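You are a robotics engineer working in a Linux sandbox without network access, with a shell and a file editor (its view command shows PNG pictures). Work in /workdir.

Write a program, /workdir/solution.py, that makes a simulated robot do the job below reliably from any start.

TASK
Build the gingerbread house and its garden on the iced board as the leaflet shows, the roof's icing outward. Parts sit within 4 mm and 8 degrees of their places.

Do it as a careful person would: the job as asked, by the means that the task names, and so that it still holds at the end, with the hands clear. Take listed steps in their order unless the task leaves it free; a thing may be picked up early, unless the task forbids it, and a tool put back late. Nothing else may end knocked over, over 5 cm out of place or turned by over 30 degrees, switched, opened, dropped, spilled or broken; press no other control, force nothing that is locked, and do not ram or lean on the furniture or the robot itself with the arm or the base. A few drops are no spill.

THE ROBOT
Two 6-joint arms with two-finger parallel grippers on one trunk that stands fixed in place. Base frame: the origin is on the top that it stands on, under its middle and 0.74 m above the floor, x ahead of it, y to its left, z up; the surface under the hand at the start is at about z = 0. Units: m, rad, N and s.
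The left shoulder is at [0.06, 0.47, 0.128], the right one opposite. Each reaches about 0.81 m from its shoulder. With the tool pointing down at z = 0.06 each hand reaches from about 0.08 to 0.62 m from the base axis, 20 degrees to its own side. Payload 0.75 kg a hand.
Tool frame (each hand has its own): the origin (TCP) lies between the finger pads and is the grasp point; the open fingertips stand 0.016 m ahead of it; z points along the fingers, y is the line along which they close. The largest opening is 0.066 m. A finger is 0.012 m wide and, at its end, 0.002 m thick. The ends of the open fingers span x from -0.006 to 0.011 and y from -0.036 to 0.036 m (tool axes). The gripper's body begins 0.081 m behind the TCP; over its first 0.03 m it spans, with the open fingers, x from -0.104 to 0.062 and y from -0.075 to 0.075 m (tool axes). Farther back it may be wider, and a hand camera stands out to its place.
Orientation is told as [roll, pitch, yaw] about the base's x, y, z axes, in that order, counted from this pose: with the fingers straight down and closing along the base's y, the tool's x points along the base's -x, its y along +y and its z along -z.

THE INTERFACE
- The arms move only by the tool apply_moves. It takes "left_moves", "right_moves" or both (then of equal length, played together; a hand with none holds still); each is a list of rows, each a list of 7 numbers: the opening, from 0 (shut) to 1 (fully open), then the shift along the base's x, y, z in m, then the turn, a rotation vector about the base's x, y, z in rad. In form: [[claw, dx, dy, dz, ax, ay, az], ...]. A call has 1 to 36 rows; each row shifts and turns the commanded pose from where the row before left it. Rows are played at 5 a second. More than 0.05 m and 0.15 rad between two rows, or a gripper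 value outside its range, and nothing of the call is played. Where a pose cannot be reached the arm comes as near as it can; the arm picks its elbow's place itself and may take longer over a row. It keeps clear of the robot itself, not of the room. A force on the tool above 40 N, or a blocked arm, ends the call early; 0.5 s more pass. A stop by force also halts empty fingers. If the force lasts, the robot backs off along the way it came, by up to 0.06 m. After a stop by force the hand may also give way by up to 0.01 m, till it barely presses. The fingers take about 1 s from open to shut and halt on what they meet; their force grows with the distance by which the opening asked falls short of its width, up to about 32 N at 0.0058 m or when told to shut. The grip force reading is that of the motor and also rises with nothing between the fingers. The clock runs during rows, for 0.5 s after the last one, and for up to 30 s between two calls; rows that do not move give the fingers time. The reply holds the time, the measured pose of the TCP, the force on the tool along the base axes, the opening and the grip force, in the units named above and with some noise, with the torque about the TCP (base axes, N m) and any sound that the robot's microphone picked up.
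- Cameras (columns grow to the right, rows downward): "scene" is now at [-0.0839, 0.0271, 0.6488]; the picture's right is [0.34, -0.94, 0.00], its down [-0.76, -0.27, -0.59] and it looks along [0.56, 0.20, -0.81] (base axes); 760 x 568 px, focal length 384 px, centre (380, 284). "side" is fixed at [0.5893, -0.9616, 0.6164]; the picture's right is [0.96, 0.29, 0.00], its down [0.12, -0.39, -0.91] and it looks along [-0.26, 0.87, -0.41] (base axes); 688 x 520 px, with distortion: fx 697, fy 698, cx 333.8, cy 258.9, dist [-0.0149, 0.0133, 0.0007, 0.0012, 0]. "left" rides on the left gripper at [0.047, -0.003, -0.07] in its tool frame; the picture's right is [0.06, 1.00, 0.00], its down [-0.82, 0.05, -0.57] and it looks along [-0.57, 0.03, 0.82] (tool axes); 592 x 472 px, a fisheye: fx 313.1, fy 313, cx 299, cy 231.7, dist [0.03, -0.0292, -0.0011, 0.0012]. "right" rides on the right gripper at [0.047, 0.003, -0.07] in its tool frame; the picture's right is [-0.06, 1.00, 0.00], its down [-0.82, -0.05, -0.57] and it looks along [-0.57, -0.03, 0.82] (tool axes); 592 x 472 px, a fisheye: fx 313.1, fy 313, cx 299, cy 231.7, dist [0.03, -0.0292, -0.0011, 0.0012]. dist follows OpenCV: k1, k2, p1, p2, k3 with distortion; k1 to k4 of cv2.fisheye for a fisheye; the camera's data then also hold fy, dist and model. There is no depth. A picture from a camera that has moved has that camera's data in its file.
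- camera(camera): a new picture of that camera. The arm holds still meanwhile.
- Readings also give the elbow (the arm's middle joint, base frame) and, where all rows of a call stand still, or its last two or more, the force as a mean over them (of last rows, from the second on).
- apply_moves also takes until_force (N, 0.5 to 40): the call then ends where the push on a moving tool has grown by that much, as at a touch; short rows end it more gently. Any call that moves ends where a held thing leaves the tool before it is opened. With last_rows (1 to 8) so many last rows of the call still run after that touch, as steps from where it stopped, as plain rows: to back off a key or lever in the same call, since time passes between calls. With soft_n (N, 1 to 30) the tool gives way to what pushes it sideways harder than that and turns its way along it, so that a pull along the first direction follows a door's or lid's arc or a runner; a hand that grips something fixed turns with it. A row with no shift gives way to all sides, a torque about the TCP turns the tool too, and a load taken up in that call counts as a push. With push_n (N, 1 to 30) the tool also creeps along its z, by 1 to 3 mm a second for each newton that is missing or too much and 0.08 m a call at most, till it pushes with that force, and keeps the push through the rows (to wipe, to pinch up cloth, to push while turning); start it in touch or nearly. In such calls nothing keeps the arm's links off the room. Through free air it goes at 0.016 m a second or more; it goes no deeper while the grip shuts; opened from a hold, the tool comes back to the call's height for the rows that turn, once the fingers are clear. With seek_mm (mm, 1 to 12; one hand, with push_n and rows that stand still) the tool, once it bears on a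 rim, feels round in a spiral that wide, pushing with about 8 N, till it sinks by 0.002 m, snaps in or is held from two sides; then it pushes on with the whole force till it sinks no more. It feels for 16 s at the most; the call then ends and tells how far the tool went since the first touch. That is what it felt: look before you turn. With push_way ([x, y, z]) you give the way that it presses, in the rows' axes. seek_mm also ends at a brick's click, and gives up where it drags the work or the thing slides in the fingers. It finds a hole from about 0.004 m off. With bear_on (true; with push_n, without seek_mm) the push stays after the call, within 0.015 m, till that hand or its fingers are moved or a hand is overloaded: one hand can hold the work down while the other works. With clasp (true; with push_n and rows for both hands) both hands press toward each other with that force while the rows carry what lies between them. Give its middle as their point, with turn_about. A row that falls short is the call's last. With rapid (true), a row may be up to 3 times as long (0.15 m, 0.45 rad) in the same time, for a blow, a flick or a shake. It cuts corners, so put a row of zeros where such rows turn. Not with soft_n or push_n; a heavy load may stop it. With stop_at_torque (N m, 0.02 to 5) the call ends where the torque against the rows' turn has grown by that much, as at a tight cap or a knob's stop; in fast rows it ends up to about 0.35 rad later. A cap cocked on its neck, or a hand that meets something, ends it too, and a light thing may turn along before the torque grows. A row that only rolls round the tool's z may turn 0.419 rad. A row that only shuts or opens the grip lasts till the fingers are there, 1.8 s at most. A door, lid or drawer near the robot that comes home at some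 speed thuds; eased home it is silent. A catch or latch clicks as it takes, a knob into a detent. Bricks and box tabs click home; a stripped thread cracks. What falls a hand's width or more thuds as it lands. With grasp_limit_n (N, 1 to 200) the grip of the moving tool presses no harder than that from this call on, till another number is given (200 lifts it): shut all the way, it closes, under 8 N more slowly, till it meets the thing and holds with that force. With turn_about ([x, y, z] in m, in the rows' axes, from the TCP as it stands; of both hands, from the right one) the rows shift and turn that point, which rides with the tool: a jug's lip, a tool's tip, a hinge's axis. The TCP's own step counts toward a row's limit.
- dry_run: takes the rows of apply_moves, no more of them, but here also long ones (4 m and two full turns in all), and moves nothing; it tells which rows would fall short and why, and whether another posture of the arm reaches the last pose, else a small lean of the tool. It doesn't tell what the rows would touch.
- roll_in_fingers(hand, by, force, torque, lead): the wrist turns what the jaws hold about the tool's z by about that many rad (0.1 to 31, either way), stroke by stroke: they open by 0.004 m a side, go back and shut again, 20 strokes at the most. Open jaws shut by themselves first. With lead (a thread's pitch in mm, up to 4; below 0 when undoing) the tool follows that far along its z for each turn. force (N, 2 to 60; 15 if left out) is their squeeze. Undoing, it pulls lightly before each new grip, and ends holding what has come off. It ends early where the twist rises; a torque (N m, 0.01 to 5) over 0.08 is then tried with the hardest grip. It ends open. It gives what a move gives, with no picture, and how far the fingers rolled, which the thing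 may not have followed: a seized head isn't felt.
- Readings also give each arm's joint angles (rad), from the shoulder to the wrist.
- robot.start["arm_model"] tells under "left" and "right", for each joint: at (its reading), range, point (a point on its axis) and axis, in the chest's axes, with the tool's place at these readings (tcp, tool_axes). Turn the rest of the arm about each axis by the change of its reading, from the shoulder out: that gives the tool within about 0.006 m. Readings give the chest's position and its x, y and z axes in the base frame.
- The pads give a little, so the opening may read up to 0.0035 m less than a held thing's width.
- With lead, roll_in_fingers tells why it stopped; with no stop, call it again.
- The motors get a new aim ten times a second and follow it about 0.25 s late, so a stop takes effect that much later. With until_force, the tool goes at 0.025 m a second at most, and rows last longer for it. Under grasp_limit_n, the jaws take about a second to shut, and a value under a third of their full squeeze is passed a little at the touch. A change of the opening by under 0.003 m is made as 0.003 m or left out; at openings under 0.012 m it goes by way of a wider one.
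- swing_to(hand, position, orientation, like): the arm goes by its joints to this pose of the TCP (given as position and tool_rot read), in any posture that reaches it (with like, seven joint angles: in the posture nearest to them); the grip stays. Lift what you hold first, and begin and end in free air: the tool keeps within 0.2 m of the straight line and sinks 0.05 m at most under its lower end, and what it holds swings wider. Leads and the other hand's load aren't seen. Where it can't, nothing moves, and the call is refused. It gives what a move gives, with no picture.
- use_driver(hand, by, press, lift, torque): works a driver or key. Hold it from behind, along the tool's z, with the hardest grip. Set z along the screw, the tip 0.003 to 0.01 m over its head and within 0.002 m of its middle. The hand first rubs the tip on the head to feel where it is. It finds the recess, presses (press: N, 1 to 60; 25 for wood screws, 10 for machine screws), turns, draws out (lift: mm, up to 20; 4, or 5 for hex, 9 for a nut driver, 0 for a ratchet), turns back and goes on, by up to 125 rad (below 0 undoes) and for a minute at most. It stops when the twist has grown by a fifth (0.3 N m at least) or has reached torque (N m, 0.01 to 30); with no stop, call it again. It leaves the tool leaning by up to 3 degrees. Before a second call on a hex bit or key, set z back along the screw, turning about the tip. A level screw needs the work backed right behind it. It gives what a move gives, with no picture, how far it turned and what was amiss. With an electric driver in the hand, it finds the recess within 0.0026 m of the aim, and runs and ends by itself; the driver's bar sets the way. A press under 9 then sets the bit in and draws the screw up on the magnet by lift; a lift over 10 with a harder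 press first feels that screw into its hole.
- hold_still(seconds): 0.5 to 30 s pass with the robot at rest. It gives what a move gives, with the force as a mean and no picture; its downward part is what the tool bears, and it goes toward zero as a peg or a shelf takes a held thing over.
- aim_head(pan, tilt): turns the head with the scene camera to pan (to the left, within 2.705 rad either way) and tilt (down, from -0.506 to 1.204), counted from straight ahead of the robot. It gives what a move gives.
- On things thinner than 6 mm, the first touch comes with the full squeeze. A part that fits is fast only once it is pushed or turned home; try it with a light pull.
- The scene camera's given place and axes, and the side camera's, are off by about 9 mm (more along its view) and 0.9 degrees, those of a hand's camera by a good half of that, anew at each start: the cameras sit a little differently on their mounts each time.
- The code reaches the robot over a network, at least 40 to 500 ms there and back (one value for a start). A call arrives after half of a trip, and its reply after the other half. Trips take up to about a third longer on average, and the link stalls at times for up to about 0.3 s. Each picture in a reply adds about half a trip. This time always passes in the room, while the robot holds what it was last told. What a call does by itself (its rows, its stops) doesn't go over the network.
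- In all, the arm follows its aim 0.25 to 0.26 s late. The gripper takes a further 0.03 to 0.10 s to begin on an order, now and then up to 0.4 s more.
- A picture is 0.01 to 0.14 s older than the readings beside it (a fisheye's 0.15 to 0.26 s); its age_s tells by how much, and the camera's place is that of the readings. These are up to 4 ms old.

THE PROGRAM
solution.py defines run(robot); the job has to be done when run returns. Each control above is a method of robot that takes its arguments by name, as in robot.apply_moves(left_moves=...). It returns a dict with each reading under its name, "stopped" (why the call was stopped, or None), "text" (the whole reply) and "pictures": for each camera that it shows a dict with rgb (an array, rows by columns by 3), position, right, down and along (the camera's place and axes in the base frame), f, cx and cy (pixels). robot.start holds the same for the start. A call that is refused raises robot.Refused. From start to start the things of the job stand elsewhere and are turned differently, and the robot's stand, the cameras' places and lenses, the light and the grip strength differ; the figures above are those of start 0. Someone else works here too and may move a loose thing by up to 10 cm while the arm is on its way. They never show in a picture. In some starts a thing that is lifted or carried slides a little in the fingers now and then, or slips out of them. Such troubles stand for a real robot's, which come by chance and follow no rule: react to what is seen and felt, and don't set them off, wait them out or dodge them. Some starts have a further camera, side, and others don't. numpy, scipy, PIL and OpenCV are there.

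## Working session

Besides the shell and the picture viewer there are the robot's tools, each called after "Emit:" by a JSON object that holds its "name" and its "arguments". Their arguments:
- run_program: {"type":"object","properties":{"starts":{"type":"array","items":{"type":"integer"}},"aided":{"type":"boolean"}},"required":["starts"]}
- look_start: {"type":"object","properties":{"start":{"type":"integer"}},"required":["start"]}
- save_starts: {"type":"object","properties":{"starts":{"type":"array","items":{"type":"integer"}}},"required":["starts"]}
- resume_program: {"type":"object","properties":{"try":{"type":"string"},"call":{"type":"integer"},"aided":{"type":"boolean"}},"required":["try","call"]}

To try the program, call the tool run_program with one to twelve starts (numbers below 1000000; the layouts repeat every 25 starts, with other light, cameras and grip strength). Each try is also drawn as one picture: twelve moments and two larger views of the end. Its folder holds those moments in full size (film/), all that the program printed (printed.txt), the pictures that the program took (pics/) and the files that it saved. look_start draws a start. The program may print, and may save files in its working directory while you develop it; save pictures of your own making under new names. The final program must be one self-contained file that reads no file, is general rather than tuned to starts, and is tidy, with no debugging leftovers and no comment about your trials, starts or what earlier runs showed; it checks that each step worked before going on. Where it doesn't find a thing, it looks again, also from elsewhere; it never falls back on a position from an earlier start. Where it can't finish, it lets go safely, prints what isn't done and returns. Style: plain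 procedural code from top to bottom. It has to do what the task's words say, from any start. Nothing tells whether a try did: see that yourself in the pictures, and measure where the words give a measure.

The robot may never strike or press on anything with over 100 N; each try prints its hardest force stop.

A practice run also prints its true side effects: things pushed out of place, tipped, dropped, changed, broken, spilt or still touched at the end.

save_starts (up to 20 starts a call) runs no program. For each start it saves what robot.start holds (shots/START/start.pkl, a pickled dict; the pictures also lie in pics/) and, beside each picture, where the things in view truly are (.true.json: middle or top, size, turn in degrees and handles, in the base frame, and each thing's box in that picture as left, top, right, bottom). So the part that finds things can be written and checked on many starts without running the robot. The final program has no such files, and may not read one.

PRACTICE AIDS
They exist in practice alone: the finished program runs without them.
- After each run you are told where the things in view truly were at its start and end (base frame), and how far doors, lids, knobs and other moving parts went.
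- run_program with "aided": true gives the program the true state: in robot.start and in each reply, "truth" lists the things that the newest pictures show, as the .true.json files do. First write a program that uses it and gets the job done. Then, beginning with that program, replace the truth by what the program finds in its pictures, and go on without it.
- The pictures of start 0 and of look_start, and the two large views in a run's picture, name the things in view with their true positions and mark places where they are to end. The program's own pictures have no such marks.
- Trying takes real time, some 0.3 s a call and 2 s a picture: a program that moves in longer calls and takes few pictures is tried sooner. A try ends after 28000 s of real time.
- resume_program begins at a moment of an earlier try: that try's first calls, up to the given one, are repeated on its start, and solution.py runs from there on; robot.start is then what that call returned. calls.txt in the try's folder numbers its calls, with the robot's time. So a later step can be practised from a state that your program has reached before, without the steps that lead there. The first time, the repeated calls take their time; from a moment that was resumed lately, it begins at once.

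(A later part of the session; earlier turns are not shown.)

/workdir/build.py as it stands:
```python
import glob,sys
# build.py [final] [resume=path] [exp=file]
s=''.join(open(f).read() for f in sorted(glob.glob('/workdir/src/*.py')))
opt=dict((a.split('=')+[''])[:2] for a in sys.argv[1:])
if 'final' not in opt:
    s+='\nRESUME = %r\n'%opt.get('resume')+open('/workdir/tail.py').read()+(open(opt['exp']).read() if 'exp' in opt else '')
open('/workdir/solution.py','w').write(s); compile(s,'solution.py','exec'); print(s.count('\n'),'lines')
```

View /workdir/v/a.png

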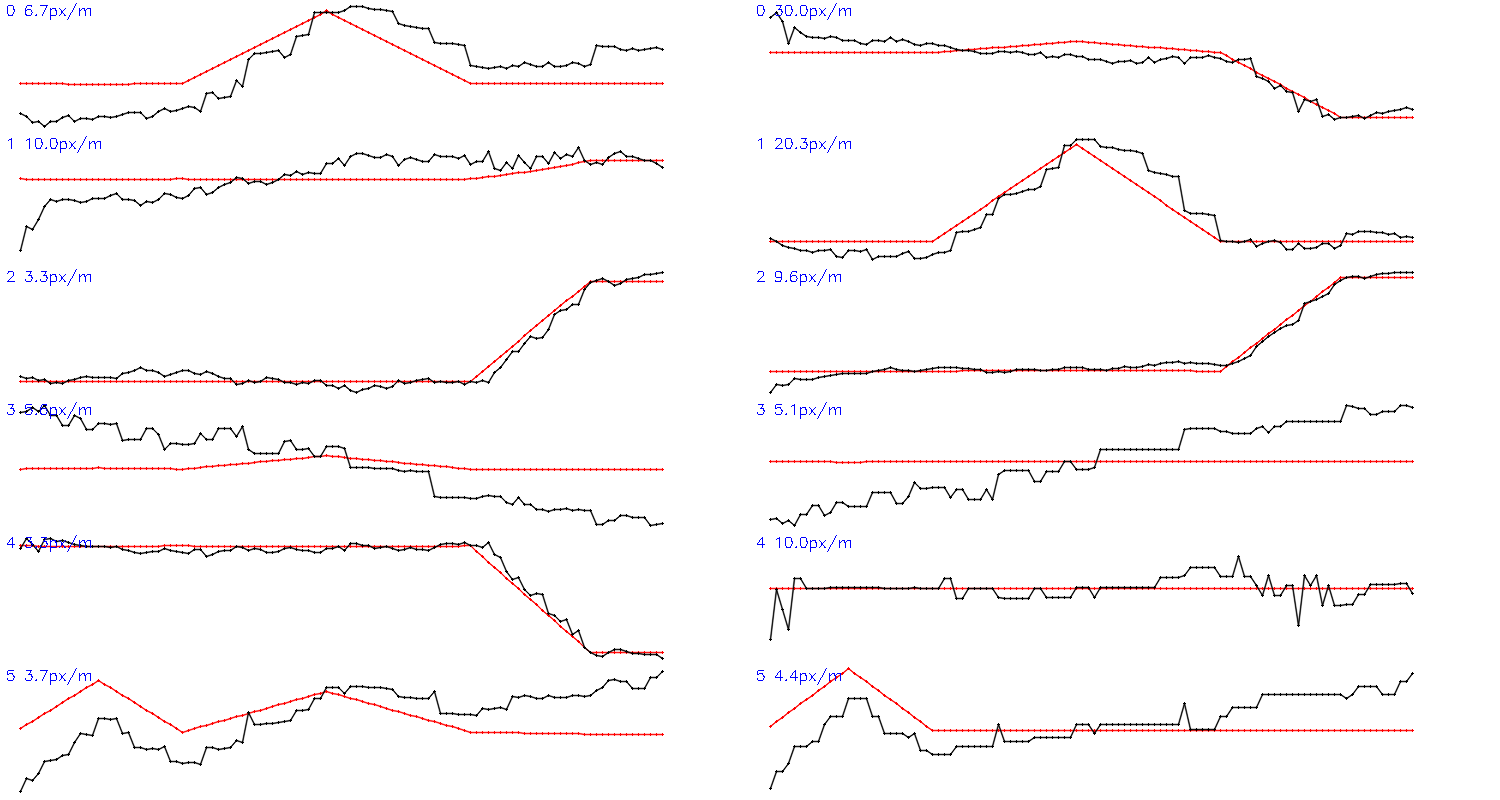

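```bash
cd /workdir; wc -l src/*.py tail.py dv.py build.py; cat src/a_base.py src/b_shapes.py
```

```text
  189 src/a_base.py
  201 src/b_shapes.py
  221 src/c_vision.py
  229 src/d_world.py
  192 src/e_motion.py
  107 src/f_look.py
   57 src/z_main.py
   96 tail.py
   28 dv.py
    7 build.py
 1327 total
"""Build the gingerbread house and its garden on the iced board.

Every thing is known by its shape and is found by fitting that shape's edges to the pictures of the hand
cameras.  Lengths are in metres and angles in radians unless a name or a comment says otherwise; a pose
is a 4 x 4 matrix.
"""
from functools import cache
from itertools import product

import cv2
import numpy as np
from scipy.linalg import block_diag
from scipy.ndimage import gaussian_filter1d, map_coordinates
from scipy.spatial import cKDTree
from scipy.spatial.transform import Rotation

MM = 0.001
DEG = np.pi / 180
HANDS = ("left", "right")
inv = np.linalg.inv
norm = np.linalg.norm


class Record:
    """A bundle of named values."""

    def __init__(self, **values):
        vars(self).update(values)


class Trouble(Exception):
    """A step could not be done."""


# ---------------------------------------------------------------- poses

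def shift(x=0.0, y=0.0, z=0.0):
    pose = np.eye(4)
    pose[:3, 3] = x, y, z
    return pose


def turn(axis, angle):
    i, j = {"x": (1, 2), "y": (2, 0), "z": (0, 1)}[axis]
    pose = np.eye(4)
    pose[i, i] = pose[j, j] = np.cos(angle)
    pose[j, i] = np.sin(angle)
    pose[i, j] = -pose[j, i]
    return pose


def from_vector(vector):
    """The pose for a shift and a rotation vector."""
    pose = shift(*vector[:3])
    pose[:3, :3] = cv2.Rodrigues(np.array(vector[3:], float))[0]
    return pose


def to_vector(pose):
    return np.r_[pose[:3, 3], Rotation.from_matrix(pose[:3, :3]).as_rotvec()]


def from_axes(x, z, origin):
    """The pose with this z axis and with its x axis as near to x as can be."""
    z = unit(np.array(z, float))
    x = unit(np.array(x, float) - z * np.dot(x, z))
    pose = shift(*origin)
    pose[:3, :3] = np.c_[x, np.cross(z, x), z]
    return pose


def apply(pose, points):
    return np.asarray(points) @ pose[:3, :3].T + pose[:3, 3]


def unit(vectors):
    return vectors / (norm(vectors, axis=-1, keepdims=True) + 1e-12)


def heading(pose):
    return np.arctan2(pose[1, 0], pose[0, 0])


def levelled(pose):
    """The same place and heading, standing flat on the table."""
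    return shift(pose[0, 3], pose[1, 3]) @ turn("z", heading(pose))


def apart(a, b):
    """The distance and the angle between two poses."""
    difference = to_vector(inv(a) @ b)
    return norm(difference[:3]), norm(difference[3:])


# ---------------------------------------------------------------- arm kinematics

SHOULDER = {"left": np.array([0.06, 0.47, 0.128]), "right": np.array([0.06, -0.47, 0.128])}
JOINT_SIGN = {"left": np.array([-1, 1, 1, -1, 1, -1]), "right": np.ones(6)}
JOINT_LOW = np.array([-2.5, -1.75, 0.6, -2.0, 0.22, -3.02])      # short of a straight elbow or wrist
JOINT_HIGH = np.array([2.5, 1.17, 3.0, 2.0, 2.15, 3.02])
UPPER_ARM, UPPER_BEND, FOREARM, WRIST_TO_TCP = np.hypot(0.06, 0.3), np.arctan2(0.06, 0.3), 0.3, 0.2
DOWN = np.diag([-1.0, 1.0, -1.0, 1.0])


def links(hand, q):
    """The poses of the elbow, the wrist and the tool at the joint angles q."""
    elbow = shift(*SHOULDER[hand]) @ turn("z", q[0]) @ turn("y", q[1]) @ shift(0.06, 0, 0.3) @ turn("y", q[2])
    wrist = elbow @ shift(z=FOREARM) @ turn("z", q[3]) @ turn("y", q[4])
    return elbow, wrist, wrist @ turn("z", q[5]) @ shift(z=WRIST_TO_TCP)


def forward(hand, q):
    return links(hand, q)[2]


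def inverse(hand, tool, near=None):
    """The joint angles for a tool pose, elbow up, or None where the wrist is out of reach.

    With near, they are those of the same posture; otherwise the wrist bends downward."""
    wrist = tool[:3, 3] - WRIST_TO_TCP * tool[:3, 2] - SHOULDER[hand]
    reach = norm(wrist)
    bend = (reach ** 2 - UPPER_ARM ** 2 - FOREARM ** 2) / (2 * UPPER_ARM * FOREARM)
    if abs(bend) > 1:
        return None
    bend = np.arccos(bend)
    lead = np.arctan2(FOREARM * np.sin(bend), UPPER_ARM + FOREARM * np.cos(bend))
    q = np.zeros(6)
    q[:3] = np.arctan2(wrist[1], wrist[0]), np.arccos(wrist[2] / reach) - lead - UPPER_BEND, bend + UPPER_BEND
    rest = (turn("z", q[0]) @ turn("y", q[1] + q[2]))[:3, :3].T @ tool[:3, :3]
    options = []
    for s in (1, -1):
        q[3:] = (np.arctan2(s * rest[1, 2], s * rest[0, 2]), s * np.arccos(np.clip(rest[2, 2], -1, 1)),
                 np.arctan2(s * rest[2, 1], -s * rest[2, 0]))
        options.append(q.copy() if near is None else near + (q - near + np.pi) % (2 * np.pi) - np.pi)
    return options[0] if near is None else min(options, key=lambda option: norm(option - near))


# ---------------------------------------------------------------- cameras

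def fisheye_gain(k, angle):
    square = angle * angle
    return 1 + square * (k[0] + square * (k[1] + square * (k[2] + square * k[3])))


def project(view, points):
    """The pixels of points that are given in the camera's frame."""
    if view.fisheye:
        radius = np.hypot(points[..., 0], points[..., 1]) + 1e-12
        angle = np.minimum(np.arctan2(radius, points[..., 2]), 1.5)
        scale = angle * fisheye_gain(view.dist, angle) / radius
    else:
        scale = 1 / np.maximum(points[..., 2], 1e-3)
    return points[..., :2] * scale[..., None] * view.focal + view.centre


def pixels(view, points):
    """The pixels of points that are given in the base frame."""
    return project(view, apply(inv(view.pose), points))


def rays(view, spots):
    """Unit directions through pixels, in the base frame."""
    flat = (np.asarray(spots, float) - view.centre) / view.focal
    radius = norm(flat, axis=-1, keepdims=True) + 1e-12
    angle = radius if view.fisheye else np.arctan(radius)
    for _ in range(8 if view.fisheye else 0):
        angle = np.minimum(radius / fisheye_gain(view.dist, angle), 1.5)
    return np.concatenate([flat / radius * np.sin(angle), np.cos(angle)], -1) @ view.pose[:3, :3].T


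def in_frame(view, spots, border=4):
    height, width = view.rgb.shape[:2]
    inside = ((spots > border) & (spots < (width - 1 - border, height - 1 - border))).all(-1)
    return inside & (norm(spots - view.centre, axis=-1) < 318) if view.fisheye else inside


def sample(image, spots, order=1):
    if image.ndim == 3:
        return np.stack([sample(image[..., c], spots, order) for c in range(image.shape[2])], -1)
    return map_coordinates(image, [spots[..., 1], spots[..., 0]], order=order, mode="nearest")


def make_view(picture):
    rgb = np.asarray(picture["rgb"], np.float32)
    return Record(rgb=rgb, hidden=np.zeros(rgb.shape[:2], np.uint8),
                  pose=from_axes(picture["right"], picture["along"], picture["position"]),
                  fisheye=picture.get("model") == "fisheye", dist=picture.get("dist"),
                  focal=np.array([picture["f"], picture.get("fy", picture["f"])]),
                  centre=np.array([picture["cx"], picture["cy"]]))


# ---------------------------------------------------------------- shapes
# A shape has a body (an outline in x and z, drawn out along y), points on its surface, and edges.
# Each row of edges holds a point, the normals of the two faces that meet there, and a colour cue.
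# A cue weighs the step in log red, green and blue from outside an edge to inside it.

CUES = {"brown": (2.8, 0, -2.8), "wood": (5.0, 0, -5.0), "green": (-3.3, 3.3, 0), "red": (2.5, -2.5, 0),
        "yellow": (0, 2.5, -2.5), "dark": (-1.1, -1.1, -1.1), "white": (0, 3.0, 3.0), "candy": (0, -5.0, 5.0)}
UP = np.array([0.0, 0.0, 1.0])


def spaced(a, b, step):
    """Points at the middles of equal pieces of the line from a to b."""
    a, b = np.array(a, float), np.array(b, float)
    count = max(1, int(round(norm(b - a) / step)))
    return a + (np.arange(count)[:, None] + 0.5) / count * (b - a)


def edge_rows(points_mm, face_a, face_b, cue):
    return np.hstack(np.broadcast_arrays(np.asarray(points_mm) * MM, face_a, face_b, np.array(CUES[cue])))


def mark_rows(points_mm, outward, cue, facing=UP):
    """Edges of something flat that is drawn on a face."""
    return edge_rows(points_mm, facing + 0.001 * outward, 0.001 * outward - facing, cue)


def moved_edges(pose, edges):
    turned = edges[:, :9].reshape(-1, 3, 3) @ pose[:3, :3].T
    turned[:, 0] += pose[:3, 3]
    return np.c_[turned.reshape(-1, 9), edges[:, 9:]]


def slot_mark(x, y, length, width, z):
    corners = np.array([(-length, -width), (length, -width), (length, width), (-length, width)]) / 2 + (x, y)
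    rows = []
    for a, b in zip(corners, np.roll(corners, -1, 0)):
        outward = unit(np.array([b[1] - a[1], a[0] - b[0], 0]))
        rows.append(mark_rows(spaced((*a, z), (*b, z), 4), outward, "dark"))
    return np.vstack(rows)


def round_mark(x, y, radius, z):
    angles = np.arange(8) * np.pi / 4
    outward = np.c_[np.cos(angles), np.sin(angles), 0 * angles]
    return mark_rows(outward * radius + (x, y, z), outward, "dark")


def mirrored(half):
    return np.array(half + [(-x, z) for x, z in half[::-1] if x], float)


def arc(x, z, radius, first, last, count):
    angles = np.linspace(first, last, count) * DEG
    return list(zip(x + radius * np.cos(angles), z + radius * np.sin(angles)))


def prism(half_outline, thickness, cue, step=2.5):
    """A plate from the right half of its outline, listed anticlockwise, in mm."""
    outline, y = mirrored(half_outline), thickness / 2
    corners = np.c_[outline[:, 0], 0 * outline[:, 0], outline[:, 1]]
    runs = unit(np.roll(corners, -1, 0) - corners)
    rims, across = np.cross(runs, (0, -1, 0)), np.array([0, 1.0, 0])
    edges, surface = [], []
    for k, (a, b) in enumerate(zip(corners, np.roll(corners, -1, 0))):
        for side in (across, -across):
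            edges.append(edge_rows(spaced(a, b, step) + side * y, side, rims[k], cue))
        if runs[k] @ rims[k - 1] < 0:
            edges.append(edge_rows(spaced(a - across * (y - 1), a + across * (y - 1), step * 0.6),
                                   rims[k - 1], rims[k], cue))
        for depth in np.linspace(-y, y, 2 + int(thickness / step / 1.4)):
            surface.append(np.vstack([a, spaced(a, b, 1.4 * step)]) + across * depth)
    low, high = outline.min(0), outline.max(0)
    surface += [[(x, -y, z), (x, y, z)] for x in np.arange(low[0], high[0], 1.4 * step)
                for z in np.arange(low[1], high[1], 1.4 * step)
                if cv2.pointPolygonTest(np.float32(outline), (x, z), True) > 1]
    return Record(outline=outline * MM, half=y * MM, cue=cue, round=False, height=high[1] * MM,
                  edges=np.vstack(edges), surface=np.vstack(surface) * MM)


def lathe(pieces):
    """A round thing about z from pieces, each a list of (radius, z) in mm with the cues of its outline."""
    angles = np.arange(24) * np.pi / 12
    radial = np.c_[np.cos(angles), np.sin(angles), 0 * angles]
    between = unit(radial + np.roll(radial, 1, 0))
    edges, surface = [], []
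    for profile, cues in pieces:
        profile = np.array(profile, float)
        runs = unit(np.diff(profile, axis=0))
        facets = [between * run[1] - UP * run[0] for run in runs]
        for k, facet in enumerate(facets):
            for radius, z in spaced(profile[k], profile[k + 1], 2.5):
                surface.append(radial[::3] * radius + UP * z)
                edges += [edge_rows(radial * radius + UP * z, facet, np.roll(facet, -1, 0), cue) for cue in cues]
            if k:
                ring = between * profile[k, 0] + UP * profile[k, 1]
                edges += [edge_rows(ring, facets[k - 1], facet, cue) for cue in cues]
    outline = mirrored([corner for profile, _ in pieces for corner in profile]) * MM
    return Record(outline=outline, half=outline[:, 0].max(), cue=pieces[-1][1][0], round=True,
                  height=outline[:, 1].max(), edges=np.vstack(edges), surface=np.vstack(surface) * MM)


def slab(width, length, height, cue, marks):
    shape = prism([(width / 2, 0), (width / 2, height)], length, cue, step=4)
    shape.edges = np.vstack([shape.edges] + marks)
    return shape


def notch(x, mouth, root):
    """A slot for a crossing plate, met from the left at the bottom or from the right at the top."""
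    s = np.sign(root - mouth)
    side = [(-6.7, mouth), (-3.7, mouth + 3 * s), (-3.7, root)]
    return [(x + s * dx, z) for dx, z in side + [(-dx, z) for dx, z in side[::-1]]]


def gable(door):
    return prism(door + notch(43, 0, 37) + [(60, 0), (60, 50.5), (71, 66.6), (65.9, 71.7), (61, 66.8), (4.8, 123)], 6, "brown")


def lollipop(colour):
    collar = [(2, 8), (7, 8), (7, 11), (4.5, 15), (2, 15)]
    return lathe([([(0, 0), (2, 0), (2, 8)], []), (collar, [colour]), ([(2, 15), (2, 46)], []),
                  (arc(0, 57, 11, -80, 90, 13), [colour])])


WALL = prism([(62, 0), (62, 80)] + notch(43, 80, 43), 6, "brown")
DOOR_GABLE = gable(arc(0, 36.5, 14.5, 75, 0, 6) + [(14.5, 0)])
WINDOW_GABLE = gable([])
ROOF = prism([(62, 0), (62, 84)], 6, "brown")
LOWER_TREE = prism([(16, 0), (16, 16), (28, 16), (16, 36), (22.5, 36), (11.5, 58)] + notch(0, 58, 32.5)[:3], 6, "green")
POINTED_TREE = prism(notch(0, 0, 27)[3:] + [(16, 0), (16, 8), (28, 8), (16, 28), (22.5, 28), (10.5, 50), (15.2, 50),
                                            (0, 76)], 6, "green")
MAN = prism([(18, 0), (18, 8.5), (9.8, 27.5), (9.8, 36)] + arc(19.5, 41.2, 5.1, -90, 90, 7) + [(6, 46.6), (6, 50.5)]
            + arc(0, 59, 10.4, -40, 70, 7) + [(0, 69.5)], 6, "brown")
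FENCE = prism([(32.5, 0), (32.5, 35), (26, 43), (19.5, 35), (13, 43), (6.5, 35), (0, 43)], 6, "brown")
STICK = lathe([([(0, 0), (6, 0), (6, 120), (0, 120)], ["candy", "red"])])
LOLLIPOPS = {"yellow": lollipop("yellow"), "red": lollipop("red")}

BOARD = slab(280, 210, 16, "white",
             [slot_mark(x, 32, 7.4, 126.4, 16) for x in (-43, 43)]
             + [slot_mark(x, 20, 34.4, 7.4, 16) for x in (-107, 107)]
             + [slot_mark(-58, -75, 38.4, 7.4, 16), slot_mark(58, -75, 67.4, 7.4, 16)]
             + [round_mark(x, -72, 2.7, 16) for x in (-122, 122)]
             + [round_mark(4 * (-1) ** k, -28 - 16 * k, 6, 16) for k in range(5)])
RACK = slab(156, 240, 19.5, "wood", [])
TRAY = slab(165, 240, 20, "wood", [])


def leaflet():
    sheet, lean = prism([(210, 0), (210, 297)], 1, "white", step=6), turn("x", -30 * DEG)
    return Record(outline=None, cue="white", edges=moved_edges(lean, sheet.edges), surface=apply(lean, sheet.surface))


LEAFLET = leaflet()


def box(x, y, z):
    return np.array(list(product(x, y, z))) * MM


def box_surface(x, y, z, step):
    ticks = [np.linspace(low, high, 2 + int((high - low) / step)) for low, high in (x, y, z)]
    return np.array([p for p in product(*ticks) if p[0] in x or p[1] in y or p[2] in z]) * MM


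def tube(a, b, radius):
    angles = np.arange(20) * np.pi / 10
    ring = apply(from_axes((0.3, 0.9, 0.1), np.subtract(b, a), (0, 0, 0)), np.c_[np.cos(angles), np.sin(angles), 0 * angles])
    return (spaced(a, b, 0.012)[:, None] + radius * ring).reshape(-1, 3)


# The hand in the tool's frame, in mm: a finger's corners, its sharp edges, its cross-sections (z, x from, x to,
# y from, y to), and the boxes of the rail, the camera, the housing on the far side and the wrist.
FINGER = np.array([(-1.6, 0, 15.1), (9, 0, 15.1), (8.6, 2.4, 15), (-1.6, 2.4, 15), (-25, 6.5, -50), (-21, 26.5, -42),
                   (19.8, 26.5, -42), (21, 5.7, -42), (28, 7, -54), (28, 30, -54), (-25, 30, -54), (-25, 8, -68),
                   (20, 30, -68)]) * MM
FINGER_LINES = [((-2.3, 0.15, 12), (-24.3, 6.3, -48), (-1, 0, 0)), ((1, 0, 15.1), (7, 0, 15.1), (0, -0.5, 1)),
                ((9, 3.4, 11.8), (17.6, 21.7, -30.8), (1, 1, 0.3))]
FINGER_SECTIONS = np.array([(-70, -27, 28, 8, 30), (-55, -27, 28, 7, 30), (-42, -22, 20, 5.7, 26.5), (15.1, -1.6, 9, 0, 2.4)])
HAND_BOXES = [((-22, 22), (-75, 75), (-110, -81)), ((22, 62), (-13, 13), (-100, -68)),
              ((-104, -60), (-30, 30), (-135, -95)), ((-60, -28), (-15, 15), (-150, -115)),
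              ((-28, 28), (-30, 30), (-165, -110))]
PINCH_X = 3.7 * MM


def finger(points, gap, side):
    """Points of a finger, moved to their places at this gap."""
    return (points + (0, gap / 2, 0)) * (1, side, 1)


@cache
def hand_surface(gap_mm):
    """Points on the hand, each with the room that it needs around it."""
    points = []
    for z in (15.1, 12, 9, 5, 1, -4, -10, -16, -23, -32, -42, -55, -68):
        x0, x1, y0, y1 = (np.interp(z, FINGER_SECTIONS[:, 0], column) for column in FINGER_SECTIONS.T[1:])
        points.append(box(np.linspace(x0, x1, 3 + (z < 0)), np.linspace(y0, y1, 2 + (z < -20)), [z]))
    points = np.vstack([finger(np.vstack(points), gap_mm * MM, side) for side in (1, -1)]
                       + [box_surface(*sides, 16) for sides in HAND_BOXES])
    return points, np.interp(points[:, 2], (-0.08, -0.01), (0.007, 0))
```

```bash
cd /workdir; cat src/c_vision.py
```

```text
# ---------------------------------------------------------------- fitting shapes to pictures

RANDOM = np.random.default_rng(0)


def spread(shift_mm, turn_deg, about=(0, 0, 0)):
    """The covariance of a pose that may be shifted, and turned about a point, by so much."""
    sizes = np.r_[np.broadcast_to(shift_mm, 3) * MM, np.broadcast_to(turn_deg, 3) * DEG]
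    return carried(shift(*about), np.diag(sizes ** 2))


def adjoint(pose):
    rotation = pose[:3, :3]
    return np.block([[rotation, np.cross(pose[:3, 3], rotation.T).T], [np.zeros((3, 3)), rotation]])


def carried(pose, covariance):
    """A covariance, told in the frame in which its own frame has this pose."""
    return adjoint(pose) @ covariance @ adjoint(pose).T


def cover(view, points, margin=4):
    """Mark what a convex body takes up in the picture as hidden."""
    points = np.vstack([(1 - t) * points[:, None] + t * points[None] for t in (0, 0.25, 0.5)]).reshape(-1, 3)
    points = apply(inv(view.pose), points)
    if (points[:, 2] > 0.005).any():
        hull = cv2.convexHull(np.int32(project(view, points[points[:, 2] > 0.005])))
        cv2.fillConvexPoly(view.hidden, hull, 1)
        cv2.polylines(view.hidden, [hull], True, 1, 2 * margin)


def hits(shape, pose, eye, points, beyond):
    """Which rays from the eye pass through the body before they reach their points, or at all if beyond."""
    eye, points = apply(inv(pose), eye), apply(inv(pose), points)
    ray = points - eye + 1e-12
    enter, leave = np.sort([(y - eye[1]) / ray[:, 1] for y in (-shape.half, shape.half)], 0)
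    enter, leave = np.maximum(enter, 0), np.minimum(leave, np.inf if beyond else 1)
    corner, run = shape.outline - eye[::2], np.roll(shape.outline, -1, 0) - shape.outline
    area = np.outer(ray[:, 0], run[:, 1]) - np.outer(ray[:, 2], run[:, 0]) + 1e-18
    reach = (corner[:, 0] * run[:, 1] - corner[:, 1] * run[:, 0]) / area
    part = (np.outer(ray[:, 2], corner[:, 0]) - np.outer(ray[:, 0], corner[:, 1])) / area
    crossing = (part >= 0) & (part < 1)
    before, within = (crossing & (reach < enter[:, None])).sum(1), (crossing & (reach < leave[:, None])).sum(1)
    return (enter < leave) & ((before % 2 == 1) | (within > before))


def contour(view, edges, pose, bodies):
    """The edges that show as outlines, with their pixels and with how these follow a small move of the pose.

    Each body that may hide them is (shape, pose, margin in pixels, whether it also blinds edges before it)."""
    eye = view.pose[:3, 3]
    to_eye = unit(apply(inv(pose), eye) - edges[:, :3])
    a, b = (edges[:, 3:6] * to_eye).sum(1), (edges[:, 6:9] * to_eye).sum(1)
    index = np.flatnonzero(a * b < 0)
    outward = unit(edges[index, 3:6] * abs(b[index, None]) + edges[index, 6:9] * abs(a[index, None]))
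    points, step = apply(pose, edges[index, :3]), outward @ pose[:3, :3].T
    spots = pixels(view, points)
    way = (pixels(view, points + 1e-5 * step) - spots) / 1e-5
    gain = norm(way, axis=1, keepdims=True) + 1e-9
    shown = in_frame(view, spots) & ((points - eye) @ view.pose[:3, 2] > 0.02) & (sample(view.hidden, spots, 0) == 0)
    for shape, place, margin, beyond in bodies:
        for offset in {0.3, margin, -margin} - {0}:
            probes = points + step / gain * offset
            shown[shown] = ~hits(shape, place, eye, probes[shown] + 0.004 * (eye - probes[shown]), beyond)
    slope = gain * np.c_[outward, np.cross(edges[index, :3], outward)]
    return Record(index=index[shown], spots=spots[shown], way=(way / gain)[shown], slope=slope[shown],
                  cues=edges[index[shown], 9:])


def responses(view, outline, reach):
    """Along each outline's normal, in half pixels: how well each place fits the cue, and its sharpness."""
    steps = np.arange(-2 * reach - 8, 2 * reach + 9) / 2
    colours = sample(view.rgb, outline.spots[:, None] + steps[:, None] * outline.way[:, None])
    level = np.einsum("nmc,nc->nm", np.log(gaussian_filter1d(colours, 1.2, axis=1) + 12), outline.cues)
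    fitting = np.clip(level[:, 4:-12] - level[:, 12:-4], 0, 1)
    sharpness = norm(gaussian_filter1d(colours, 1.5, axis=1, order=1), axis=2)
    left, middle, right = sharpness[:, 7:-9], sharpness[:, 8:-8], sharpness[:, 9:-7]
    peak = (middle > left) & (middle >= right)
    offsets = steps[8:-8] + 0.25 * (left - right) / np.minimum(left - 2 * middle + right, -1e-6)
    return peak * fitting * np.clip(middle / 2.5, 0, 1), offsets


def doubts(slope, covariance):
    """By how many pixels each outline is uncertain."""
    return np.sqrt(((slope @ covariance) * slope).sum(1))


def best_guess(strength, slope, centre, covariance, reach):
    """The move that brings most outlines onto edges, found by drawing ever closer guesses.

    Outlines that alone tell about some direction count for more."""
    belief, best, scatter = inv(covariance), centre, covariance
    worth = doubts(slope, inv(belief + slope.T @ slope)) ** 2 + 3 / len(slope)
    blurs = np.array([1.6, 2.5, 4, 7, 12, 20])
    tables = np.stack([np.minimum(gaussian_filter1d(strength, blur, axis=1, mode="constant") * blur * 2.5, 1)
                       for blur in blurs])
    rows = np.arange(len(slope))
    for _ in range(7):
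        table = tables[np.minimum(np.searchsorted(blurs, 0.7 * doubts(slope, scatter)), 5), rows]
        guesses = best + RANDOM.standard_normal((600, 6)) @ np.linalg.cholesky(scatter).T
        columns = np.clip(np.rint(2 * (guesses @ slope.T + reach)), 0, 4 * reach).astype(int)
        score = 8 * table[rows, columns] @ worth - 0.5 * doubts(guesses - centre, belief) ** 2
        elite = guesses[np.argsort(-score)[:30]]
        best, scatter = elite[:8].mean(0), np.cov(elite.T) * 1.4 + 1e-6 * covariance
    return best


def fit(view, edges, prior, covariance, others=(), own=()):
    """Fit a pose to the picture, from a prior pose and its covariance.

    Gives the pose, the picture's information about it, how the picture pulls it from the prior, and the
    count and share of the outlines that were found."""
    pose, swell = prior, 0.0
    for stage, shrink in enumerate((1, 0.4, 0.15, 0, 0, 0)):
        bodies = list(others) + [(shape, pose @ place, margin, beyond) for shape, place, margin, beyond in own]
        outline = contour(view, edges, pose, bodies)
        if len(outline.spots) < 6:
            return Record(count=0, share=0.0)
        reach = int(np.clip(3 * shrink * doubts(outline.slope, covariance).max(), 3, 60))
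        strength, offsets = responses(view, outline, reach)
        back = to_vector(inv(pose) @ prior)
        if shrink:
            some = slice(None, None, 1 + len(strength) // 200)
            pose = pose @ from_vector(best_guess(strength[some], outline.slope[some], back * (stage == 0),
                                                 covariance * shrink ** 2, reach))
            continue
        rows, width = np.arange(len(strength)), 2.5 / (stage - 2)
        columns = np.argmax(strength * np.exp(-0.5 * (offsets / (width + 1)) ** 2), 1)
        strength, offsets = strength[rows, columns], offsets[rows, columns]
        strength *= strength > 0.3
        slope, move = np.c_[outline.slope, np.ones(len(rows))], np.r_[np.zeros(6), swell]
        belief = block_diag(inv(covariance), 1 / 0.25 ** 2)
        for _ in range(4):
            misfit = offsets - slope @ move
            weights = strength / (1 + (misfit / (0.45 * width)) ** 2) ** 2 / (0.3 ** 2 * (1 + len(rows) / 60))
            normal = slope.T * weights @ slope
            move = np.linalg.solve(normal + belief, slope.T * weights @ offsets + belief @ np.r_[back, 0])
        pose, swell = pose @ from_vector(move[:6]), move[6]
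    found = (strength > 0) & (abs(misfit) < 0.8)
    information = normal[:6, :6] - np.outer(normal[6, :6], normal[6, :6]) / (normal[6, 6] + belief[6, 6])
    return Record(pose=pose, information=information, pull=inv(covariance) @ to_vector(inv(prior) @ pose),
                  count=found.sum(), share=found.mean(), outline=outline, misfit=misfit, found=found, swell=swell)


def search(view, edges, around, span, headings):
    """The likeliest places for a thing that stands flat within a span of a point, best first."""
    cell, eye = 0.004, view.pose[:3, 3]
    inner, border = int(span / cell), int(abs(edges[:, :2]).max() * 1.42 / cell) + 2
    ticks = np.arange(-inner - border, inner + border + 1) * cell
    grid = np.stack(np.meshgrid(around[0] + ticks, around[1] + ticks, [0.0], indexing="ij"), -1)[:, :, 0]
    logs = np.log(cv2.GaussianBlur(view.rgb, (0, 0), 1.2) + 12)

    @cache
    def from_above(level):
        spots = np.float32(pixels(view, grid + UP * level * 0.005))
        shown = np.uint8(in_frame(view, spots) & (sample(view.hidden, spots, 0) == 0))
        return cv2.remap(logs, spots[..., 0], spots[..., 1], cv2.INTER_LINEAR), cv2.erode(shown, np.ones((3, 3)))

    @cache
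    def evidence(level, cue, twelfth):
        picture, shown = from_above(level)
        along_x, along_y = np.gradient(picture @ np.float32(cue))
        fall = -2.5 * (along_x * np.cos(twelfth * np.pi / 6) + along_y * np.sin(twelfth * np.pi / 6))
        across = 2.5 * np.hypot(along_x, along_y)
        near = cv2.dilate(np.float32(np.clip(fall, 0, 1) * (fall > 0.85 * across) * shown), np.ones((3, 3)))
        return cv2.GaussianBlur(near, (0, 0), 0.8) - np.float32(0.25) * shown

    found = []
    for angle in headings:
        turned = moved_edges(turn("z", angle), edges)
        to_eye = unit(eye - turned[:, :3] - (*around[:2], 0))
        a, b = (turned[:, 3:6] * to_eye).sum(1), (turned[:, 6:9] * to_eye).sum(1)
        outward = turned[:, 3:6] * abs(b[:, None]) + turned[:, 6:9] * abs(a[:, None])
        keys = np.rint(np.c_[turned[:, :2] / cell + border, turned[:, 2] / 0.005,
                             np.arctan2(outward[:, 1], outward[:, 0]) * 6 / np.pi]).astype(int)
        index = np.flatnonzero(a * b < 0)
        score = np.zeros((2 * inner + 1, 2 * inner + 1), np.float32)
        for k in index[np.linspace(0, len(index) - 1, 220).astype(int)]:
            i, j, level, twelfth = keys[k]
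            score += evidence(level, tuple(edges[k, 9:]), twelfth % 12)[i:i + len(score), j:j + len(score)]
        i, j = np.unravel_index(score.argmax(), score.shape)
        found.append((score.max(), shift(*grid[border + i, border + j]) @ turn("z", angle)))
    best = []
    for _, pose in sorted(found, key=lambda pair: -pair[0]):
        if all(max(np.divide(apart(pose, other), (0.015, 8 * DEG))) > 1 for other in best):
            best.append(pose)
    return best[:4]


def coloured(view, colour):
    """Where a picture shows a lollipop's colour."""
    red, green, blue = np.log(cv2.GaussianBlur(view.rgb, (0, 0), 0.8) + 12).transpose(2, 0, 1)
    if colour == "red":
        return (red - green > 0.55) & (green - blue < 0.45 * (red - green) - 0.05) & (view.hidden == 0)
    return (green - blue > 0.7) & (red - green < 0.4 * (green - blue)) & (red > green - 0.05) & (view.hidden == 0)


def lying_lollipops(view, colour):
    """Poses of lollipops that would explain round spots of their colour."""
    mask = coloured(view, colour)
    count, labels, stats, centres = cv2.connectedComponentsWithStats(np.uint8(mask))
    poses = []
    for k in range(1, count):
        ray, (_, _, width, height, area) = rays(view, centres[k]), stats[k]
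        if area < 25 or ray[2] > -0.3 or not 0.65 < width / height < 1.55 or area < 0.55 * width * height:
            continue
        distances = (np.array([0.011, 0.03]) - view.pose[2, 3]) / ray[2]
        wrong = abs(np.log(np.sqrt(area / np.pi) * distances / view.focal[0] / 0.011))
        if wrong.min() > 0.22:
            continue
        ball = view.pose[:3, 3] + ray * distances[np.argmin(wrong)]
        angles = np.arange(90) * 4 * DEG
        ways = np.c_[np.cos(angles), np.sin(angles), 0.09 + 0 * angles]
        collars = sample(cv2.GaussianBlur(np.float32(mask & (labels != k)), (0, 0), width / 6),
                         pixels(view, ball - 0.0455 * ways))
        if collars.max() > 0.15:
            way = unit(ways[np.argmax(collars)])
            poses.append(from_axes(UP, way, ball - 0.057 * way))
    return poses
```

```bash
cd /workdir; cat src/d_world.py
```

```text
# ---------------------------------------------------------------- what is known about the room
# Things form a tree: each has a pose (local) on another thing or on the table.  One Kalman filter holds the
# errors of all these poses together with the errors of the arms' joint readings.

world = Record()
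FLEX = spread(0.5, 0.2, (0, 0, -0.1))               # how far a hand strays from where its joints put it
NUDGE = spread((2, 2, 0.01), (0.01, 0.01, 1))       # how far a touch shifts a thing that stands on the table
ANYWHERE = spread((50, 50, 0.3), (0.05, 0.05, 20))


def add_thing(name, shape=None, on=None, local=None, covariance=ANYWHERE, **more):
    first = len(world.covariance)
    world.covariance = block_diag(world.covariance, covariance)
    world.things.append(Record(name=name, shape=shape, on=on, local=local, rows=slice(first, first + 6), **more))
    return world.things[-1]


def where(thing):
    return thing.local if thing.on is None else where(thing.on) @ thing.local


def is_found(thing):
    return thing.local is not None and (thing.on is None or is_found(thing.on))


def solids(but=()):
    return [thing for thing in world.things if thing.shape and is_found(thing) and thing not in but]


def load_of(arm):
    return next((thing for thing in solids() if thing.on is arm), None)


def put(thing, on, local, covariance):
    """Begin anew with what is known about a thing."""
    thing.on, thing.local = on, local
    world.covariance[thing.rows] = world.covariance[:, thing.rows] = 0
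    loosen(thing, covariance)


def loosen(thing, covariance):
    world.covariance[thing.rows, thing.rows] += covariance


def influence(thing):
    """How each error shifts and turns the thing, in the base frame."""
    matrix = np.zeros((6, len(world.covariance))) if thing.on is None else influence(thing.on)
    matrix[:, thing.rows] = getattr(thing, "axes", adjoint(where(thing)))
    return matrix


def relative(thing, other):
    """How each error shifts and turns the thing as seen from the other, in the thing's frame."""
    return adjoint(inv(where(thing))) @ (influence(thing) - influence(other))


def doubt(thing, other):
    rows = relative(thing, other)
    return rows @ world.covariance @ rows.T


def pose_arm(arm):
    """Work out an arm's joint angles and pose from its reading."""
    arm.q = arm.reading + arm.offsets
    arm.on.local = forward(arm.name, arm.q)
    nudged = [forward(arm.name, arm.q + 1e-6 * joint) @ inv(arm.on.local) for joint in np.eye(6)]
    arm.on.axes = np.array([(*pose[:3, 3], pose[2, 1], pose[0, 2], pose[1, 0]) for pose in nudged]).T / 1e-6


def note_joints(arm, reading):
    """Take in a new reading; the farther the hand has gone, the less is known of its flex."""
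    distance, angle = apart(forward(arm.name, arm.reading), forward(arm.name, reading))
    kept = np.exp(-(distance + 0.15 * angle) / 0.2)
    world.covariance[arm.rows] *= kept
    world.covariance[:, arm.rows] *= kept
    loosen(arm, (1 - kept ** 2) * FLEX)
    arm.local, arm.reading = from_vector(kept * to_vector(arm.local)), reading
    pose_arm(arm)


def tool_reading(reply, hand):
    pose = shift(*reply[hand + "_position"])
    pose[:3, :3] = Rotation.from_euler("xyz", reply[hand + "_tool_rot"]).as_matrix()
    return pose @ DOWN


def joint_reading(reply, hand):
    rough = np.array(reply[hand + "_joint angles"])[[0, 1, 3, 4, 5, 6]] * JOINT_SIGN[hand]
    fine = inverse(hand, tool_reading(reply, hand), rough)
    return rough if fine is None else fine


def correct(errors):
    for thing in world.things:
        if thing.local is not None:
            thing.local = thing.local @ from_vector(errors[thing.rows])
    for arm in world.arms:
        arm.offsets = arm.offsets + errors[arm.on.rows]
        pose_arm(arm)


def blur_of(thing):
    """The error that is left in a fit however many outlines it has."""
    return spread(0.1, 0.1, thing.shape.surface.mean(0) if thing.shape else (0, 0, 0)) * (9 if stock(thing) else 1)


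def surprise(view, thing, result):
    """How far a fit lies from what was expected, in squared standard deviations."""
    pull = result.information @ to_vector(inv(where(thing)) @ result.pose) + result.pull
    expected = doubt(thing, view.arm.camera) + blur_of(thing)
    return pull @ np.linalg.solve(result.information @ expected @ result.information + result.information
                                  + 1e-3 * inv(expected), pull)


def absorb(view, thing, result):
    """Correct all that is known by a fit."""
    camera, total = view.arm.camera, np.zeros(len(world.covariance))
    seen = inv(view.pose) @ result.pose
    for _ in range(3):
        rows = relative(thing, camera)
        expected = rows @ world.covariance @ rows.T + blur_of(thing)
        gain = world.covariance @ rows.T @ inv(np.eye(6) + result.information @ expected)
        miss = to_vector(inv(where(thing)) @ where(camera) @ seen) + rows @ total
        step = gain @ (result.information @ miss + result.pull) - total
        correct(step)
        total += step
    world.covariance -= gain @ result.information @ rows @ world.covariance
    world.covariance = (world.covariance + world.covariance.T) / 2
    view.pose = where(camera)


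# ---------------------------------------------------------------- seeing things

def stock(thing):
    """The parts that stand in the rack or the tray."""
    return [part for part in world.parts if part.on is thing] if thing in (world.rack, world.tray) else []


def figure(thing):
    """The edges by which a thing is known, and those of its own bodies that may hide them."""
    edges = np.vstack([thing.shape.edges] + [moved_edges(part.local, part.shape.edges) for part in stock(thing)])
    own = [(part.shape, part.local, 0, True) for part in stock(thing) if not part.shape.round]
    if thing in world.parts and not thing.shape.round:
        return edges, [(thing.shape, np.eye(4), 0, True)]
    return edges, own + [(thing.shape, np.eye(4), 0, False)] * bool(own)


def in_the_way(thing):
    """The bodies that may hide a thing's edges, or lie behind them in the same colour."""
    return [(other.shape, where(other), 3 * (other in world.parts), other.shape.cue == thing.shape.cue and other in world.parts)
            for other in solids([thing] + stock(thing)) if other.shape.outline is not None and not other.shape.round]


def mask_hands(view, tool, gap):
    """Hide what the camera's own fingers and the other arm take up in a view."""
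    other = view.arm.other
    view.hidden = np.zeros_like(view.hidden)
    view.hidden[425:] = 1
    for side in (1, -1):
        cover(view, apply(tool, finger(FINGER, gap, side)))
        cover(view, apply(where(other), finger(FINGER, other.gap, side)))
    for sides in HAND_BOXES:
        cover(view, apply(where(other), box(*sides)))
    elbow, wrist, _ = links(other.name, other.q)
    cover(view, apply(elbow, box((-35, 35), (-40, 40), (0, 320))))
    cover(view, apply(wrist, box((-35, 35), (-35, 35), (-20, 50))))


def photograph(arm):
    view = make_view(world.robot.camera(camera=arm.name)["pictures"][arm.name])
    note_joints(arm, inverse(arm.name, view.pose @ inv(arm.mount), arm.reading))
    view.arm, view.readings, view.gap = arm, [each.reading for each in world.arms], arm.gap
    view.pose = where(arm.camera)
    mask_hands(view, where(arm), arm.gap)
    return view


def is_good(result, count=25, share=0.5):
    return result.count >= count and result.share >= share


def sight(view, thing, leeway, count=25, share=0.5):
    """Look for a thing in a view where it should be, or moved within the leeway, and learn from it."""
    edges, own = figure(thing)
    expected = 2 * (doubt(thing, view.arm.camera) + blur_of(thing))
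    results = []
    for slack in (0.1, 1, 1, 4):
        results.append(fit(view, edges, where(thing), expected + slack * leeway, in_the_way(thing), own))
        if is_good(results[-1], count, 0.85):
            break
    result = max(results, key=lambda each: each.count * each.share)
    if not is_good(result, count, share):
        return False
    if surprise(view, thing, result) > 25:
        loosen(thing, 4 * leeway)
    absorb(view, thing, result)
    return True


def sight_fingers(view):
    """Learn from the fingers' edges how the camera sits on its hand."""
    arm, rows = view.arm, []
    eye = arm.camera.local[:3, 3]
    for side, (a, b, outward) in product((1, -1), FINGER_LINES):
        a, b = finger(np.array([a, b]) * MM, view.gap, side)
        normal = unit(np.cross(b - a, eye - a))
        normal *= np.sign(normal @ np.multiply(outward, (1, side, 1)))
        rows.append(mark_rows(spaced(a / MM, b / MM, 1.2), normal, "dark", unit(eye - a)))
    bare = Record(**{**vars(view), "hidden": np.zeros_like(view.hidden)})
    result = fit(bare, np.vstack(rows), where(arm), 2 * (doubt(arm, arm.camera) + blur_of(arm)))
    if is_good(result, 60, 0.5):
        absorb(view, arm, result)
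    mask_hands(view, where(arm), view.gap)


def discover(view, thing, around, span, headings, count):
    """Search a view for a thing that stands on the table."""
    (edges, own), camera = figure(thing), view.arm.camera
    shaky = influence(camera) @ world.covariance @ influence(camera).T
    results = [fit(view, edges, pose, spread(4, (0.1, 0.1, 2)) + carried(inv(pose), shaky), in_the_way(thing), own)
               for pose in search(view, edges, around, span, headings)]
    result = max(results, key=lambda each: each.count * each.share)
    if not is_good(result, count, 0.6):
        return False
    put(thing, None, levelled(result.pose), ANYWHERE)
    absorb(view, thing, result)
    return True
```

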